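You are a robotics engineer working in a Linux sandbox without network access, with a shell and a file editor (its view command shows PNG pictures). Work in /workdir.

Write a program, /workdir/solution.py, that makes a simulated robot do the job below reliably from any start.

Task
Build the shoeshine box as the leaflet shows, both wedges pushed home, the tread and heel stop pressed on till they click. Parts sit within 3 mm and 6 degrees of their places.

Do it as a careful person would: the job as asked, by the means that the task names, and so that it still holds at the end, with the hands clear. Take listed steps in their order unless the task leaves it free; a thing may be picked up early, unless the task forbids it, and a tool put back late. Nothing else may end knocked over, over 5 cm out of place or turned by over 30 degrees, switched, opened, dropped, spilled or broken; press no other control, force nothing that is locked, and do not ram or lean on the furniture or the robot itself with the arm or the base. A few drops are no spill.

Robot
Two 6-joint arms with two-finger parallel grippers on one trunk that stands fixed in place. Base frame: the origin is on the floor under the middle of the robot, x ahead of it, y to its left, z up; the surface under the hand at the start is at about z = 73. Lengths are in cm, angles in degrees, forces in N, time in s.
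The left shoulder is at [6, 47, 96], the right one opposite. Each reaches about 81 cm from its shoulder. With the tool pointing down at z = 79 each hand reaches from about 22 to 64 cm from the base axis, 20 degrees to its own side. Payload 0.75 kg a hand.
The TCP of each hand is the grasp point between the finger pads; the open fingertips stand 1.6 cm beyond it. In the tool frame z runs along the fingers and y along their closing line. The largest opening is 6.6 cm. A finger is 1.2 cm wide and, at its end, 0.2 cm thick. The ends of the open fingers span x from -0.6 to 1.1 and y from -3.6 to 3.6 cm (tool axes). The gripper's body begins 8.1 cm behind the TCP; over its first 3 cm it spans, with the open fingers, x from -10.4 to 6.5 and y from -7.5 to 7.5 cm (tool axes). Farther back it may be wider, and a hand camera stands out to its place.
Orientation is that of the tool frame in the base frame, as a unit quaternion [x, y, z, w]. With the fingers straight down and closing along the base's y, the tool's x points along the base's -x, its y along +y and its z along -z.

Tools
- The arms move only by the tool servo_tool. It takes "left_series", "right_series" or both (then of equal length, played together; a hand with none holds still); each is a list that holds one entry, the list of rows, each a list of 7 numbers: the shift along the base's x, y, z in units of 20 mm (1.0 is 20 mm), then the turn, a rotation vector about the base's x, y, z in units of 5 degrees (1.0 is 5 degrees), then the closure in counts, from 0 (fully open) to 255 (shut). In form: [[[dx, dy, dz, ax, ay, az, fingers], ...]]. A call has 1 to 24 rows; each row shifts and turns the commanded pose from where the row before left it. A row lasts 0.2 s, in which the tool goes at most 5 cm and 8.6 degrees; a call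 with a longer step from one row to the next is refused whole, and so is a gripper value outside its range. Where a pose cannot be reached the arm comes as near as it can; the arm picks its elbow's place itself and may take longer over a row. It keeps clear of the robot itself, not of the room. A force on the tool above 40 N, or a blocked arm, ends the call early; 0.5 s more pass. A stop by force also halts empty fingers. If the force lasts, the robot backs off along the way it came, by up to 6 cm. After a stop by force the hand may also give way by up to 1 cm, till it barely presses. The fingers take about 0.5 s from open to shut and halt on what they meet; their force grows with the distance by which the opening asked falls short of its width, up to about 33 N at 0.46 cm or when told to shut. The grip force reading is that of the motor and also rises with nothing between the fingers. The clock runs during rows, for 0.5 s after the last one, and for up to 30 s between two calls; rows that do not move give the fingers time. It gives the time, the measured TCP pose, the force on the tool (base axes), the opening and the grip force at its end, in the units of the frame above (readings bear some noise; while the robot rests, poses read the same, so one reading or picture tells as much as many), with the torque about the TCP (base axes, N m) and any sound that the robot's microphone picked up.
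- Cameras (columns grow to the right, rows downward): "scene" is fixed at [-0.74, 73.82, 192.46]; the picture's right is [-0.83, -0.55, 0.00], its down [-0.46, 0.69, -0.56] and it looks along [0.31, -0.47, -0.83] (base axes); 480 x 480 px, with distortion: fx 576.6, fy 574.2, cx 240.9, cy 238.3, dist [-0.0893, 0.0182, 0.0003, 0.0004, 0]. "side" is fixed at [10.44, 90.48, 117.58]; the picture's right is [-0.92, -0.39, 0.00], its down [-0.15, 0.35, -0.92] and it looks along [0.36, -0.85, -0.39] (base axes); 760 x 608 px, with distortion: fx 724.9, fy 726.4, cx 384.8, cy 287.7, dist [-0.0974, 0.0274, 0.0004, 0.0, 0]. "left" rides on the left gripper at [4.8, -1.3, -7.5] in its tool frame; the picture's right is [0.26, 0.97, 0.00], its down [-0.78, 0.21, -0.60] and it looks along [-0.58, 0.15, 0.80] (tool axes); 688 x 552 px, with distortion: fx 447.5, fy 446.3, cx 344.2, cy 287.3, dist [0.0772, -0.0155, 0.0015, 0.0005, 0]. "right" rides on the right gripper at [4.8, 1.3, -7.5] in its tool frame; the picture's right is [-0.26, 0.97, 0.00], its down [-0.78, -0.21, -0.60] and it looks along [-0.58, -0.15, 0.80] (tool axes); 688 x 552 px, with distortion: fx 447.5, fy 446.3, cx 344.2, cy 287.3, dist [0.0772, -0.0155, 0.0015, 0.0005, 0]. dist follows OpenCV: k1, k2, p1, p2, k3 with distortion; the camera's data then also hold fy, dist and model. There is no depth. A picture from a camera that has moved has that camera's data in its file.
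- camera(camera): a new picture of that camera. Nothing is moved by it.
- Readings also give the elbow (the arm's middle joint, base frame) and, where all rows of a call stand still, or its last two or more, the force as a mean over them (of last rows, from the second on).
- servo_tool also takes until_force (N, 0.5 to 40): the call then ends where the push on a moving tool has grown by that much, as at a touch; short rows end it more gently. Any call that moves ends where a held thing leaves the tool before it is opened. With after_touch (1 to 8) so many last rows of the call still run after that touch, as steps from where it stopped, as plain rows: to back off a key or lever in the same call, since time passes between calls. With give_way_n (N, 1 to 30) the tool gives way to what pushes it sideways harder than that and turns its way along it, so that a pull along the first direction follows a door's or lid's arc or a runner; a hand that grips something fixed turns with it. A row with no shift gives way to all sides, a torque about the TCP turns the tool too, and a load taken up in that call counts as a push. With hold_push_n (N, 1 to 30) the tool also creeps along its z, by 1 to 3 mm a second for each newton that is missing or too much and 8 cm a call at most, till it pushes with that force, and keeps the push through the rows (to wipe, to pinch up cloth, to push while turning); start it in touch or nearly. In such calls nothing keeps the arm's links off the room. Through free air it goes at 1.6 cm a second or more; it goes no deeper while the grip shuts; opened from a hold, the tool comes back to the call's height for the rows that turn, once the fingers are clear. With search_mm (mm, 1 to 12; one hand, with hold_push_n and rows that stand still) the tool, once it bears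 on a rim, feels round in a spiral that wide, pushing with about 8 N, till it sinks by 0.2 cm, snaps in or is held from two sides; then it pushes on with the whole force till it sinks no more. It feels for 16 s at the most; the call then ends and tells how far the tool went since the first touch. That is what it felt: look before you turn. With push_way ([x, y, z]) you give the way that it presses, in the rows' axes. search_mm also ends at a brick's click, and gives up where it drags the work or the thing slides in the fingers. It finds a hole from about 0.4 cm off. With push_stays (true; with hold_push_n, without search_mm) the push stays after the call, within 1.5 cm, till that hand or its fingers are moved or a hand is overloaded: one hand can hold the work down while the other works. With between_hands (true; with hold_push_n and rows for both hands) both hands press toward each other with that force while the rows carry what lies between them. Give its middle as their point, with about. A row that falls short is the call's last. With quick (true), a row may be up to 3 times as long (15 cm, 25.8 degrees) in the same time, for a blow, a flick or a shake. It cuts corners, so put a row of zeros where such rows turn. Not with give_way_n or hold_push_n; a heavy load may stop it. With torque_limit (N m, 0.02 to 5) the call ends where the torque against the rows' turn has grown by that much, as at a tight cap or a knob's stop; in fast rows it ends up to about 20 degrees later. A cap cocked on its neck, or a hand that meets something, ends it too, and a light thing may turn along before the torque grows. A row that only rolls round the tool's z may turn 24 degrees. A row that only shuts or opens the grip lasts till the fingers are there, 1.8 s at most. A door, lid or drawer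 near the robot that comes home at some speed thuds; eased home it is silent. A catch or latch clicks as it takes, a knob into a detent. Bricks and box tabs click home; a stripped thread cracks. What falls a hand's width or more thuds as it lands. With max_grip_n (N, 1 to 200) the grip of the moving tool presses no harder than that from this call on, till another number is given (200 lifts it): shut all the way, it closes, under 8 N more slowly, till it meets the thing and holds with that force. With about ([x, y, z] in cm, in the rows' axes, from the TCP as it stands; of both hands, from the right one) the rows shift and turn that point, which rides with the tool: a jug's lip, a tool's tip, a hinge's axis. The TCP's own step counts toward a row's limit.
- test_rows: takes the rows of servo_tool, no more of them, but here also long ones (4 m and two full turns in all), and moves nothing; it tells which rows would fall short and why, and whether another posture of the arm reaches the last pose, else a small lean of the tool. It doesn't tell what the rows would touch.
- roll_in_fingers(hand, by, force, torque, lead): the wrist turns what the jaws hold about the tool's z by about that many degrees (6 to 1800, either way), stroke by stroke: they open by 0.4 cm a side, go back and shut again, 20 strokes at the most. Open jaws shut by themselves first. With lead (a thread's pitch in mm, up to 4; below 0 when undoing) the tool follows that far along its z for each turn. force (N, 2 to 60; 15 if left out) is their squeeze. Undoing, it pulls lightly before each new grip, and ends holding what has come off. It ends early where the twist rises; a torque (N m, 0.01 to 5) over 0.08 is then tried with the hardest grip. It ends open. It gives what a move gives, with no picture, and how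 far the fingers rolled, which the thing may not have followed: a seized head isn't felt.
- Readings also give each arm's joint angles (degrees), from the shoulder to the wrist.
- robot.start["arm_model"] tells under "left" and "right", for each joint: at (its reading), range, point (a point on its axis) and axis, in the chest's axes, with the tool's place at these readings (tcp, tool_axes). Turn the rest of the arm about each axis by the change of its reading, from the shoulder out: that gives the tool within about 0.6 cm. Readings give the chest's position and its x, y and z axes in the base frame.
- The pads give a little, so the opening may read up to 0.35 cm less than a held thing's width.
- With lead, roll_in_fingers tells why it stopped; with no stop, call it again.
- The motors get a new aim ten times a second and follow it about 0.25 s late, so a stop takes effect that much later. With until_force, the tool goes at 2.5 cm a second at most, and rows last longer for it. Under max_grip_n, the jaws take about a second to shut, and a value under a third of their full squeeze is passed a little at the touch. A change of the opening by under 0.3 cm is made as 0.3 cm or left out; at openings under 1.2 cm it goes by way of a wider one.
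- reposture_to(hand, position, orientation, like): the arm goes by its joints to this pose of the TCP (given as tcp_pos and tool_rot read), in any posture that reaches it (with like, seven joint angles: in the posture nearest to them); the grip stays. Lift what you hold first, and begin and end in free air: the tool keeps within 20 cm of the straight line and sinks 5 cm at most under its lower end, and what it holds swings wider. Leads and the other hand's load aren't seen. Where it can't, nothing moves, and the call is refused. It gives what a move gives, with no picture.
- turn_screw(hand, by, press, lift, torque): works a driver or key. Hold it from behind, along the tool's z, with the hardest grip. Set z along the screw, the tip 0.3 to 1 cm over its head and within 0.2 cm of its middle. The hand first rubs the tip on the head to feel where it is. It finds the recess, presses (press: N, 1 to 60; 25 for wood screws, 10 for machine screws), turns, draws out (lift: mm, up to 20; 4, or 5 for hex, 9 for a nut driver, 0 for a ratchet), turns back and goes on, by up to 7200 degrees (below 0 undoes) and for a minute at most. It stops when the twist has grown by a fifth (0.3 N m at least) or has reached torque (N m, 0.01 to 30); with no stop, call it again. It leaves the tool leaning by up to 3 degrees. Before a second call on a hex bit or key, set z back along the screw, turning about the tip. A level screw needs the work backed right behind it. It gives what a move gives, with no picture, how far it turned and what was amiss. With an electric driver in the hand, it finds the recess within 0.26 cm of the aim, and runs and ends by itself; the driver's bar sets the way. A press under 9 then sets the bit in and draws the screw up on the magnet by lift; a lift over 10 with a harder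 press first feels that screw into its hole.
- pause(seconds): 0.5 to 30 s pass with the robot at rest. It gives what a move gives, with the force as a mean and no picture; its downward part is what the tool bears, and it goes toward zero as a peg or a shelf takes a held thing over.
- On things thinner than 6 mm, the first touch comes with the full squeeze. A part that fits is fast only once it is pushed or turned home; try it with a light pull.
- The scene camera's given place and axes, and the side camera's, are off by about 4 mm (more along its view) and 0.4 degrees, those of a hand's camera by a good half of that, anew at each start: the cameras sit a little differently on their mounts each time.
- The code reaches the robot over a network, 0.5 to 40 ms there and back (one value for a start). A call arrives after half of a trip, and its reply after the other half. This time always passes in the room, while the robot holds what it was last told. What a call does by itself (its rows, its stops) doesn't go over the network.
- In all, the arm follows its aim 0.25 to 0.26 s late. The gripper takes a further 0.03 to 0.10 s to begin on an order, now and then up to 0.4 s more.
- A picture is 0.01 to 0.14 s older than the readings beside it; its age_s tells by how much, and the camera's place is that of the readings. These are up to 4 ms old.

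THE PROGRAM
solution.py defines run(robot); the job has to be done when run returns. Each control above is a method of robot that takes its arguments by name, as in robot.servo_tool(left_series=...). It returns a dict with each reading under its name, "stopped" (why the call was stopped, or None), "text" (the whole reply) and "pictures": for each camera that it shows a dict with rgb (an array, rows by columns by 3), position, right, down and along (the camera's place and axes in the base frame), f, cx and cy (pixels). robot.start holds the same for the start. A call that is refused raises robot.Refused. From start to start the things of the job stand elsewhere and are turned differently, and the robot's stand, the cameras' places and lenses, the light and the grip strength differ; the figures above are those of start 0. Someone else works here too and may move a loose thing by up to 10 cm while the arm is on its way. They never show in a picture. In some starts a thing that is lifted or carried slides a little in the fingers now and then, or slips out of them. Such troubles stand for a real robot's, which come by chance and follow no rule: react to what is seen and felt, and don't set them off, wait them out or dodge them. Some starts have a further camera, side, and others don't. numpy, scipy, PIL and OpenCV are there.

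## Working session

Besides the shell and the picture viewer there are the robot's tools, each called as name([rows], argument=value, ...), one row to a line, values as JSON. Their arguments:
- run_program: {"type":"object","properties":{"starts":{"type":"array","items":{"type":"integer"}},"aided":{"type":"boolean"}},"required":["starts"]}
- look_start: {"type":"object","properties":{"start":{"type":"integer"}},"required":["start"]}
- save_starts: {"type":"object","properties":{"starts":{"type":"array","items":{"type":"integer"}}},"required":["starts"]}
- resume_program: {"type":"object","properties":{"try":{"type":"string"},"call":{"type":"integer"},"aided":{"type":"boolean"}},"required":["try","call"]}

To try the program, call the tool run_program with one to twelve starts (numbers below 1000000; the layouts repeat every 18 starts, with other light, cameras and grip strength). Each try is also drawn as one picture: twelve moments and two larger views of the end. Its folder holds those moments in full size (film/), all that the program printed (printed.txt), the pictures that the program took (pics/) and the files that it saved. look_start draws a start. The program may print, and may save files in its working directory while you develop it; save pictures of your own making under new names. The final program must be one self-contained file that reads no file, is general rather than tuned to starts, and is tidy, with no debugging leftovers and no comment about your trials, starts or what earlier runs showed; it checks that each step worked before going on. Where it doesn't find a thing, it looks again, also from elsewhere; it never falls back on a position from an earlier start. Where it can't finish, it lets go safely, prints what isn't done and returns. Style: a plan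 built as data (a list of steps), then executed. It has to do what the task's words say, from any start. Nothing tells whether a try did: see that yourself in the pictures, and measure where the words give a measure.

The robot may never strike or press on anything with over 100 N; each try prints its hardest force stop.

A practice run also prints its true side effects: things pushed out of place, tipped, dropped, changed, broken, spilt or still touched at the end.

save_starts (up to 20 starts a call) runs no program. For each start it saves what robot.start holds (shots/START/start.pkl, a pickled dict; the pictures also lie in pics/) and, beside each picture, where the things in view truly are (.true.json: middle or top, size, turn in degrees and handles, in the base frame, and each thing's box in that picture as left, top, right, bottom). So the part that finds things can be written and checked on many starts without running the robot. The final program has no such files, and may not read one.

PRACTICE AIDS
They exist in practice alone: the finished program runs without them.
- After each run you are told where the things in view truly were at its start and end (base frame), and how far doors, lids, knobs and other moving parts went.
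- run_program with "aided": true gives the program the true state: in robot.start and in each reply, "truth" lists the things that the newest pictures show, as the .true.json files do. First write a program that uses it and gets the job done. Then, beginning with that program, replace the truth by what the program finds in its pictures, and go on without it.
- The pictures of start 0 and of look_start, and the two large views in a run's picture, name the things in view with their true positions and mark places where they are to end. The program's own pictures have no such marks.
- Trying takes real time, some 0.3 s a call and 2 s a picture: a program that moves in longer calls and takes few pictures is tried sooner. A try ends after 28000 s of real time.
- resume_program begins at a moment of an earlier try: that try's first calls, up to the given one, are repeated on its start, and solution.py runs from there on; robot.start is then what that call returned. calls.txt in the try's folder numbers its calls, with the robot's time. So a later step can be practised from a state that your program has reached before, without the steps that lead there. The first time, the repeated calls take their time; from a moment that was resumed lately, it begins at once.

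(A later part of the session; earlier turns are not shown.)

```bash
cd /workdir; wc -l src/*.py; cat src/50_workshop.py
```

```text
   174 src/00_geometry.py
   193 src/10_parts.py
    69 src/15_body.py
   383 src/20_vision.py
   388 src/25_finding.py
   167 src/30_motion.py
   332 src/40_planning.py
   319 src/50_workshop.py
   321 src/55_making_room.py
   471 src/60_assembly.py
    97 src/65_pressing.py
    79 src/70_plan.py
  2993 total


# ---------------------------------------------------------------- hands and eyes together

SURVEY = np.array([
    (-25, 5, 95, 10, 110, -30), (25, -15, 120, -45, 65, -105), (45, 0, 115, -60, 65, -110), (60, 5, 100, -45, 45, -110),
    (45, 10, 85, -25, 65, -130), (55, 30, 55, -30, 75, -125), (10, 5, 90, 10, 110, 0), (55, 35, 50, 20, 105, 50),
    (35, 30, 50, 30, 90, 100), (0, -30, 125, 35, 80, 75), (0, 0, 100, 40, 65, 70)], float)
LIFT, ABOVE_ALL = 4.5, 107.0
FLAT_KINDS = (FLOOR, BRIDGE, TRAY, FOOTREST)
SMALL_KINDS = (TREAD, PILLAR, WEDGE, HEEL)
PART_KINDS = (BRIDGE, FOOTREST, SIDE, DIVIDER, END, *SMALL_KINDS)
SQUASH = {TREAD: 1.5, PILLAR: 0.75}


class Workshop:
    """The robot with what it knows of the table, and its basic skills."""

    def __init__(self, robot):
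        self.rig, self.scene = Rig(robot), Scene()
        self.arms = list(self.rig.arms.values())
        self.lens, self.table, self.site, self.reserved, self.rack_drawn = {}, None, None, [], False

    @property
    def box(self):
        return [thing for thing in self.scene.things if thing.seat is not None]

    def built(self, *kinds):
        return [thing for thing in self.box if thing.kind in kinds]

    def loose(self, *kinds):
        return [thing for thing in self.scene.of(*(kinds or PART_KINDS)) if thing.seat is None]

    def needed(self, kind):
        if not self.loose(kind):
            raise Trouble(f"the {kind.name} is not found")
        return self.loose(kind)

    def go(self, arm, goal, dwell=0, elbow_room=1.5):
        """Goes to joint angles if there is a free way, and says whether there was one."""
        other = self.rig.other(arm)
        free = np.isfinite(goal).all() and ball_gap(bulk(arm, goal), bulk(other, other.q)) > elbow_room
        path = route(self.scene, arm, goal, other) if free else None
        if path is not None:
            self.rig.follow(arm, path, dwell)
            if arm.adrift:
                self.rig.anchor(arm)
        return path is not None

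    def move(self, arm, goal, elbow_room):
        """Goes to joint angles, after sending the other arm away if that is near or in the way, and free to go."""
        other = self.rig.other(arm)
        free = not (other.held and other.held.seat is not None)
        if self.go(arm, goal, 1, elbow_room if free else 1.0):
            return
        if not (free and self.go(other, PARK) and self.go(arm, goal, 1)):
            raise Trouble(f"the {arm.side} arm finds no way")

    @contextmanager
    def shunning(self, tool):
        """Marks a tool pose as one to avoid, if trouble comes of it."""
        try:
            yield
        except Trouble:
            if not any(arm.held and arm.slipped for arm in self.arms):
                self.scene.shunned.append(tool)
            raise

    def travel(self, arm, tool, elbow_room=7.0):
        with self.shunning(tool):
            self.move(arm, arm.solve(tool), elbow_room)

    def park(self, arm):
        if np.abs(arm.q - PARK).max() > 8:
            self.move(arm, PARK, 1.0)

    def picture(self, arm):
        self.lens[arm.side] = self.rig.picture(arm)
        return self.lens[arm.side]

    def first_survey(self):
        """Looks over the table from high up, calibrates the arms on what is seen, and finds the kit."""
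        rig, views = self.rig, []
        for arm in self.arms:
            rig.slide(arm, frame(arm.tool[:3, :3], (*arm.tool[:2, 3], ABOVE_ALL)), 2)
            rig.follow(arm, stepped(arm, [arm.q, PARK]))
            rig.anchor(arm)
        for arm in self.arms:
            for q in SURVEY:
                rig.follow(arm, stepped(arm, [arm.q, q]), dwell=2)
                views.append(self.picture(arm))
            rig.follow(arm, stepped(arm, [arm.q, PARK]))
        self.understand(views)

    def understand(self, views):
        calibration, pairs = self.rig.calibration, matched_spots(views)
        calibration.update(calibrate_by_texture(views, pairs))
        for view in views:
            view.calibrate(calibration)
        self.table, known = Table(views), []
        for body in [stocked_rack(), *(lying_ways(kind)[0] for kind in FLAT_KINDS)]:
            for thing, level in zip(find(views, self.table, [body], known) or [], body):
                known.append(Thing(thing.kind, at(*thing.pose[:2, 3], level.pose[2, 3], heading(thing.pose))))
        if len(known) < 8:
            raise Trouble("the kit is not found")
        for width in (12, 6):
            groups = [Group([thing], lying(0.25, 1.0, 0.02, 0.05)) for thing in known if thing.kind.colour]
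            fit(views, groups, known, width, width / 12, calibration, most=80)
            for view in views:
                view.calibrate(calibration)
        self.scene.things = known
        self.table.find_rim(views, known)
        self.find_missing(views)
        self.scene.surroundings = Surroundings(views, pairs, self.scene.things, self.table)

    def find_missing(self, views):
        for kind in dict.fromkeys(FLAT_KINDS + PART_KINDS):
            for _ in range(kind.count - len(self.scene.of(kind))):
                found = find(views, self.table, lying_ways(kind), self.scene.things, kind in PART_KINDS)
                self.scene.things += found or []

    def find_again(self, views, thing, trusted=True):
        """Finds a loose thing in the views and says whether it did. A small one that is not trusted lies elsewhere."""
        kind = thing.kind
        hint, wrong = ([thing], []) if trusted or kind not in SMALL_KINDS else (None, [thing])
        found = find(views, self.table, lying_ways(kind), self.scene.but(thing), kind in PART_KINDS, hint, wrong)
        if found:
            thing.pose = min(found[0].pose @ kind.twins, key=lambda pose: apart(pose, thing.pose)[1])
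        return bool(found)

    def find_box(self, views):
        """Finds the box as a whole. Parts that are no longer in it count as loose again."""
        box = self.box
        found = find(views, self.table, [box], self.scene.but(*box), hint=box)
        for thing, there in zip(box, found or ()):
            thing.pose = there.pose
        groups = [Group([thing], lying(0.08, 0.5, 0.06, 0.4)) for thing in box]
        fit([copy.copy(view) for view in views], groups, self.scene.things, 6, 0.7, most=80)
        note("   stock", [(g.things[0].kind.name, round(float(g.support), 2), int(g.seen)) for g in groups])
        for thing, group in zip(box, groups):
            if thing.kind is not FLOOR and group.support < 0.35 and group.seen > 60:
                thing.seat, thing.home = None, False
        if len(self.box) == 1 and np.greater(apart(self.box[0].pose, self.site), (2, 6)).any():
            self.box[0].seat = None

    def take_stock(self, missing):
        """Looks over the whole table again with the hands that are free, and finds anew whatever has moved."""
        views, dropped = [], []
        for arm in self.arms:
            if arm.held and arm.slipped:
                part, arm.held = arm.held, None
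                if part.seat is None:
                    part.pose = at(*part.middle[:2], 0, heading(part.pose)) @ part.kind.resting(np.eye(3))
                    dropped.append(part)
        for arm in self.arms:
            self.park(arm)
        for arm in self.arms:
            if not arm.held:
                self.rig.grip(arm, WIDEST)
                views += [self.picture(arm) for q in SURVEY if self.go(arm, q, 2)]
                self.park(arm)
        if self.box:
            self.find_box(views)
        resting = self.scene.but(*self.box, *self.scene.of(RACK), *(arm.held for arm in self.arms))
        for thing in sorted(resting, key=lambda thing: (thing is missing or thing in dropped, -thing.kind.reach)):
            if thing in dropped or in_plain_view(views, thing, self.scene.things):
                self.find_again(views, thing, thing is not missing)
        self.find_missing(views)

    def look(self, arm, targets, point, count, views=(), distances=(18, 24, 30), spared=()):
        """Adds pictures from those places that tell most about the targets near a point.

        Room is spared for postures that the other arm is about to take.
        """
        other, views = self.rig.other(arm), list(views)
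        if not count:
            return views
        obstacle = np.vstack([bulk(other, q) for q in (other.q, *spared) if np.isfinite(q).all()])
        postures, costs = vantages(self.scene, arm, obstacle, point, distances)
        some = np.random.default_rng(int(self.rig.reply["clock"])).permutation(len(costs))[:45]
        postures, costs = postures[some], costs[some]

        def told(view):
            return np.array([telling(view, thing, self.scene.things, point) for thing in targets])

        gains = np.array([told(self.lens[arm.side].imagined(
            {arm.side: (q, WIDEST), other.side: (other.q, other.opening)}, self.rig.calibration)) for q in postures])
        known, wanted = np.eye(6) * 25 + sum(map(told, views)), len(views) + count
        for _ in range(min(len(costs), count + 4)):
            doubts = np.trace(np.linalg.inv(known + gains), axis1=-1, axis2=-2)
            best = np.argmin(np.log(doubts).mean(1) + 0.12 * costs)
            costs[best] = np.inf
            if self.go(arm, postures[best], 2):
                self.rig.grip(arm, WIDEST)
                views.append(self.picture(arm))
                known = known + gains[best]
            if len(views) == wanted:
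                break
        return views

    def inspect(self, thing, slack=1.5):
        """Looks closely at a loose thing, which may be off by the slack, and learns exactly how it lies.

        If it is not there, the hand looks from farther off, and then closely again where it is.
        """
        for _ in range(3):
            arm = min((a for a in self.arms if not a.held),
                      key=lambda a: np.linalg.norm(a.linkage.shoulder - thing.middle))
            self.park(self.rig.other(arm))
            before, wide = thing.middle, slack > 2
            distances = np.array([18, 24, 30]) + wide * (6 + 0.6 * thing.kind.reach)
            views = self.look(arm, [thing], before, 4 if slack > 9 else 3, distances=distances)
            if len(views) > 1 and self.find_again(views, thing):
                if np.linalg.norm(thing.middle - before) < min(slack, 4):
                    return
                slack = 1.5
            elif slack > 9:
                break
            else:
                slack = 10
        raise Trouble(f"the {thing.kind.name} is not where it was", thing)

    def measure(self, views, groups, width=12):
        """Fits the groups to the views. What is held is taken to ride with its hand from view to view."""
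        for view in views:
            view.calibrate(self.rig.calibration)
            view.drift = {arm.held: view.arms[arm.side].tool @ inverse(arm.tool) for arm in self.arms if arm.held}
        note() if not (before := [group.things[0].pose for group in groups]) else None
        fit(views, groups, self.scene.things, width)
        for arm in self.arms:
            if arm.held:
                arm.grasp = inverse(arm.tool) @ arm.held.pose
        note("  fit", len(views), *["| %s %d %d %.2f %s" % (g.things[0].kind.name, len(g.things), g.seen, g.support, twist_to(p, g.things[0].pose)) for g, p in zip(groups, before)])

    def in_hand(self, arm, shift=0.2, swing=2.5):
        """How a held part may sit otherwise than thought: least along the jaws, and swung most about them."""
        short = np.clip(5 / arm.held.kind.reach, 0.7, 1.6)
        return Group([arm.held], spread(arm.tool, (shift, 0.05, shift), short * swing * np.array([0.5, 1, 0.5])),
                     carry(arm.tool, PAD))

    def has_moved(self, views, group, wide):
        """If the views bear out badly how a group stands, searches a wide spread for a clearly better pose."""
        things, before = group.things, [thing.pose for thing in group.things]
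        best = least = (max(group.support + 0.15, 0.6 if len(views) > 1 else 0.75), frame())
        for motion in scan(views, replace(group, spread=wide), self.scene.things) if group.support < 0.65 else ():
            for thing, pose in zip(things, before):
                thing.pose = motion @ pose
            trial = replace(group)
            fit([copy.copy(view) for view in views], [trial], self.scene.things)
            best = max(best, (trial.support, things[0].pose @ inverse(before[0])), key=lambda pair: pair[0])
        for thing, pose in zip(things, before):
            thing.pose = best[1] @ pose
        note("  SLID", things[0].kind.name, group.support, best[0], twist_to(before[0], things[0].pose)) if best is not least else None
        return best is not least

    def has_slid(self, arm, views, support):
        """Says whether a held part has slid or swung in the fingers, and learns how it sits then."""
        far = min(0.4 * arm.held.kind.reach, 2)
        slid = self.has_moved(views, replace(self.in_hand(arm, 0.1, 1.2), support=support),
                              spread(arm.tool, (far, 0.04, far), (1, 20, 1)))
        arm.grasp = inverse(arm.tool) @ arm.held.pose
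        return slid

    def reach_for(self, arm, thing, grasp):
        """Closes the fingers on a thing, after a last look from just above it."""
        rig, before, above = self.rig, thing.pose, backed(thing.pose @ grasp.pose, rise=grasp.rise)
        if not self.scene.room(arm, arm.solve(above), arm.opening, self.scene.things) > 0.5:
            rig.grip(arm, grasp.opening)
        self.travel(arm, above)
        group = Group([thing], lying(0.08, 3 / thing.kind.reach, 0.06, 2 / thing.kind.reach))
        self.measure([self.picture(arm)], [group])
        if group.support < 0.3 and group.seen > 15:
            thing.pose = before
            raise Trouble(f"the {thing.kind.name} is not where it was")
        rig.grip(arm, grasp.opening)
        goal = thing.pose @ grasp.pose
        with self.shunning(goal):
            rig.settle(arm, backed(goal, 2.8, grasp.rise), within=(0.12, 0.12, 0.3))
            rig.settle(arm, backed(goal, 0.5, grasp.rise), within=(0.12, 0.12, 0.2), step=0.7, tries=3)
            rig.settle(arm, goal, within=(0.15, 0.15, 0.1), step=0.4, tries=2)
            note("  at grasp", twist_to(goal, arm.tool))
            rig.grip(arm, 0)
            note("  closed", arm.opening, grasp.width, twist_to(goal, arm.tool))
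            arm.grip, arm.squeezed = grasp, arm.opening
            if not -SQUASH.get(thing.kind, 0.45) < arm.opening - grasp.width < 0.25:
                self.let_go(arm)
                raise Trouble(f"the fingers missed the {thing.kind.name}")
        miss = inverse(arm.tool) @ goal
        squared = frame(spin(spin_of(miss[:3, :3]) * Y), miss[:3, 3] * (1, 0, 1))
        arm.held, arm.grasp, arm.tries = thing, squared @ inverse(grasp.pose), 0

    def take(self, arm, thing, grasp):
        self.reach_for(arm, thing, grasp)
        self.rig.slide(arm, shifted(arm.tool, 1.0 * Z), 0.35)
        self.rig.slide(arm, shifted(arm.tool, (LIFT - 1) * Z), 0.8)
        self.check_grip(arm)

    def check_grip(self, arm):
        if arm.slipped:
            raise Trouble(f"the {arm.held.kind.name} slipped out of the {arm.side} hand")

    def let_go(self, arm):
        arm.held = None
        self.rig.grip(arm, arm.grip.opening)
        self.rig.slide(arm, backed(arm.tool, rise=arm.grip.rise), 0.8)

    def set_down(self, arm, pose):
        part = arm.held
        self.travel(arm, shifted(pose, 3 * Z) @ inverse(arm.grasp))
        self.check_grip(arm)
        views, held = [self.picture(arm)], self.in_hand(arm, 0.1, 2)
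        self.measure(views, [held])
        self.has_slid(arm, views, held.support)
        goal = pose @ inverse(arm.grasp)
        with self.shunning(goal):
            self.rig.settle(arm, shifted(goal, 0.6 * Z), within=(0.2, 0.2, 0.15))
            self.rig.slide(arm, shifted(goal, -0.05 * Z), 0.25)
        part.pose = pose
        self.let_go(arm)
```

```bash
cd /workdir; cat src/30_motion.py
```

```text
# ---------------------------------------------------------------- driving the soft arms

SAG = np.array([(0.05, -0.36, 0.04, 0, -0.05, 0), (0, 1.74, 0.85, 2.3, 1.8, 0)])
FRICTION = np.array([(0.08, 0.07, 0.31, 0.08, 0.12, 0.08), (0, 0.84, 0.14, 0, 0, 0)])
STIFFNESS = np.array([1.25, 6.8, 8.0, 1.05, 2.0, 0.5])
WIDEST = 6.6
ROW_UNITS = np.array([2, 2, 2, 5, 5, 5])


class Arm:
    """What is known of one arm: its readings, the pose it was last told, and what it holds."""

    def __init__(self, side, calibration):
        self.side, self.calibration, self.nominal = side, calibration, Linkage(side)
        self.q = self.opening = self.aim = self.held = self.grasp = self.grip = self.squeezed = None
        self.closure, self.trim, self.adrift, self.tries = 0, np.zeros(6), True, 0

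    @property
    def linkage(self):
        return self.calibration[self.side]

    @property
    def tool(self):
        return self.linkage.forward(self.q)

    @property
    def slipped(self):
        return self.opening < max(self.squeezed - 0.7, self.squeezed / 2)

    @property
    def hold(self):
        """The grasp with which the part is truly held."""
        return replace(self.grip, pose=inverse(self.grasp))

    def solve(self, tool):
        return self.linkage.solve(tool)

    def read(self, reply):
        rotation = Rotation.from_quat(reply[self.side + "_tool_rot"]).as_matrix()
        self.q = self.nominal.solve(frame(rotation, reply[self.side + "_tcp_pos"]))
        joints = np.delete(reply[self.side + "_joint angles"], 2)
        if not np.abs(self.q - joints).max() < 0.3:
            self.q = joints
        self.opening = reply[self.side + "_opening"]
        if self.held:
            self.held.pose = self.tool @ self.grasp

    def aim_for(self, q, way=0.0):
        """The pose to ask for, so that joints that are going this way (-1 to 1 each) come to read q."""
        load = -self.nominal.twists(q, carry(self.nominal.forward(q), -12 * Z))[2]
        lag = SAG[0] + SAG[1] * load - way * (FRICTION[0] + FRICTION[1] * np.abs(load)) + self.trim
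        return self.nominal.forward(q - lag)

    def aim_to_push(self, tool, force):
        """The pose to ask for, so that the fingertips push with a force while the tool stands in a pose."""
        q = self.solve(tool)
        torques = np.degrees(self.linkage.twists(q, carry(tool, TIP * Z))[:3]).T @ force / 100
        return self.aim_for(q + torques / STIFFNESS, np.clip((self.solve(shifted(tool, unit(force))) - q) / 0.4, -1, 1))

    def aims_along(self, path, dwell):
        """Aims for a path of joint angles that make up for sag and friction, and then rest on its end."""
        way, aims = np.zeros(6), []
        for step, q in zip(np.diff(np.vstack([self.q, path]), axis=0), path):
            way = np.clip(way + step / 0.2, -1, 1)
            aims.append(self.aim_for(q, way))
        return aims + aims[-1:] * dwell + [self.aim_for(path[-1])]

    def rows_to(self, aims):
        rows = []
        for aim in aims:
            for pose in between(self.aim, aim, 4.8, 8.3):
                rows.append([*(twist_to(self.aim, pose) / ROW_UNITS).tolist(), self.closure])
                self.aim = pose
        return rows


class Rig:
    """The robot's controls, with the readings kept up to date."""

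    def __init__(self, robot):
        self.robot = robot
        self.calibration = {side: Linkage(side) for side in SIDES}
        self.arms = {side: Arm(side, self.calibration) for side in SIDES}
        self.reply, self.snaps = robot.start, 0
        for arm in self.arms.values():
            arm.read(robot.start)
            arm.aim = arm.aim_for(arm.q)

    def other(self, arm):
        return next(a for a in self.arms.values() if a is not arm)

    def call(self, control, **arguments):
        try:
            self.reply = getattr(self.robot, control)(**arguments)
        except self.robot.Refused as refusal:
            raise Trouble(f"{control} was refused: {refusal}") from refusal
        for arm in self.arms.values():
            arm.read(self.reply)
        self.snaps += str(self.reply.get("heard")).count("snap")
        note("  heard", self.reply["heard"]) if self.reply.get("heard") else None
        return self.reply

    def picture(self, arm):
        picture = self.robot.camera(camera=arm.side)["pictures"][arm.side]
        return View(arm.side, picture, {a.side: (a.q, a.opening) for a in self.arms.values()}, self.calibration)

    def play(self, aims, **options):
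        """Sends each arm through its aims. Returns why it was cut short, if it was."""
        series = {arm: arm.rows_to(poses) for arm, poses in aims.items()}
        count = max(map(len, series.values()))
        for arm, rows in series.items():
            rows += [[0] * 6 + [arm.closure]] * (count - len(rows))
        for first in range(0, count, 24):
            reply = self.call("servo_tool", **{f"{arm.side}_series": [rows[first:first + 24]]
                                               for arm, rows in series.items()}, **options)
            short = reply["stopped"] or next((key for key in reply if "out of reach" in key), None)
            if short:
                for arm in series:
                    arm.aim, arm.adrift = arm.nominal.forward(arm.q), True
                return short
        return None

    def anchor(self, arm):
        """Makes the pose that the arm was last told known exactly."""
        aim = arm.aim_for(arm.q)
        self.call("reposture_to", hand=arm.side, position=aim[:3, 3].tolist(),
                  orientation=Rotation.from_matrix(aim[:3, :3]).as_quat().tolist())
        arm.aim, arm.adrift = aim, False

    def follow(self, arm, path, dwell=0):
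        """Goes along a path of joint angles on which nothing should stop the arm."""
        short = self.play({arm: arm.aims_along(path, dwell)})
        if short:
            raise Trouble(f"the {arm.side} arm stopped: {short}")

    def line(self, arm, goal, step=1.0, start=None):
        """Joint angles along the straight way of the tool to a goal."""
        path = arm.solve(between(arm.tool if start is None else start, goal, step, 3 * step))
        if np.isnan(path).any():
            raise Trouble(f"the {arm.side} arm is too short")
        return path

    def slide(self, arm, goal, step=1.0):
        self.follow(arm, self.line(arm, goal, step), dwell=2)

    def settle(self, arm, goal, point=None, within=(0.1, 0.1, 0.15), step=1.0, tries=5):
        """Slides to a goal in free air, and corrects till a point that rides with the tool is where it should be."""
        local, trim = np.zeros(3) if point is None else carry(inverse(arm.tool), point), arm.trim
        misses = [0]
        for _ in range(tries):
            self.slide(arm, goal, step)
            misses.append(apart(arm.tool, goal)[0])
            if min(misses[-2:]) > 0.85 or self.reply[arm.side + "_wrist_force"][2] > 18:
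                arm.trim = trim
                self.slide(arm, arm.tool)
                raise Trouble(f"something is in the way of the {arm.side} hand")
            arm.trim = arm.trim + 0.45 * np.clip(arm.q - arm.solve(goal), -1, 1)
            if (np.abs(carry(arm.tool, local) - carry(goal, local)) < within).all():
                return

    def grip(self, arm, opening):
        closure = int(np.clip(round(255 * (1 - opening / WIDEST)), 0, 255))
        if closure != arm.closure:
            arm.closure = closure
            self.play({arm: [arm.aim] * 2})
```

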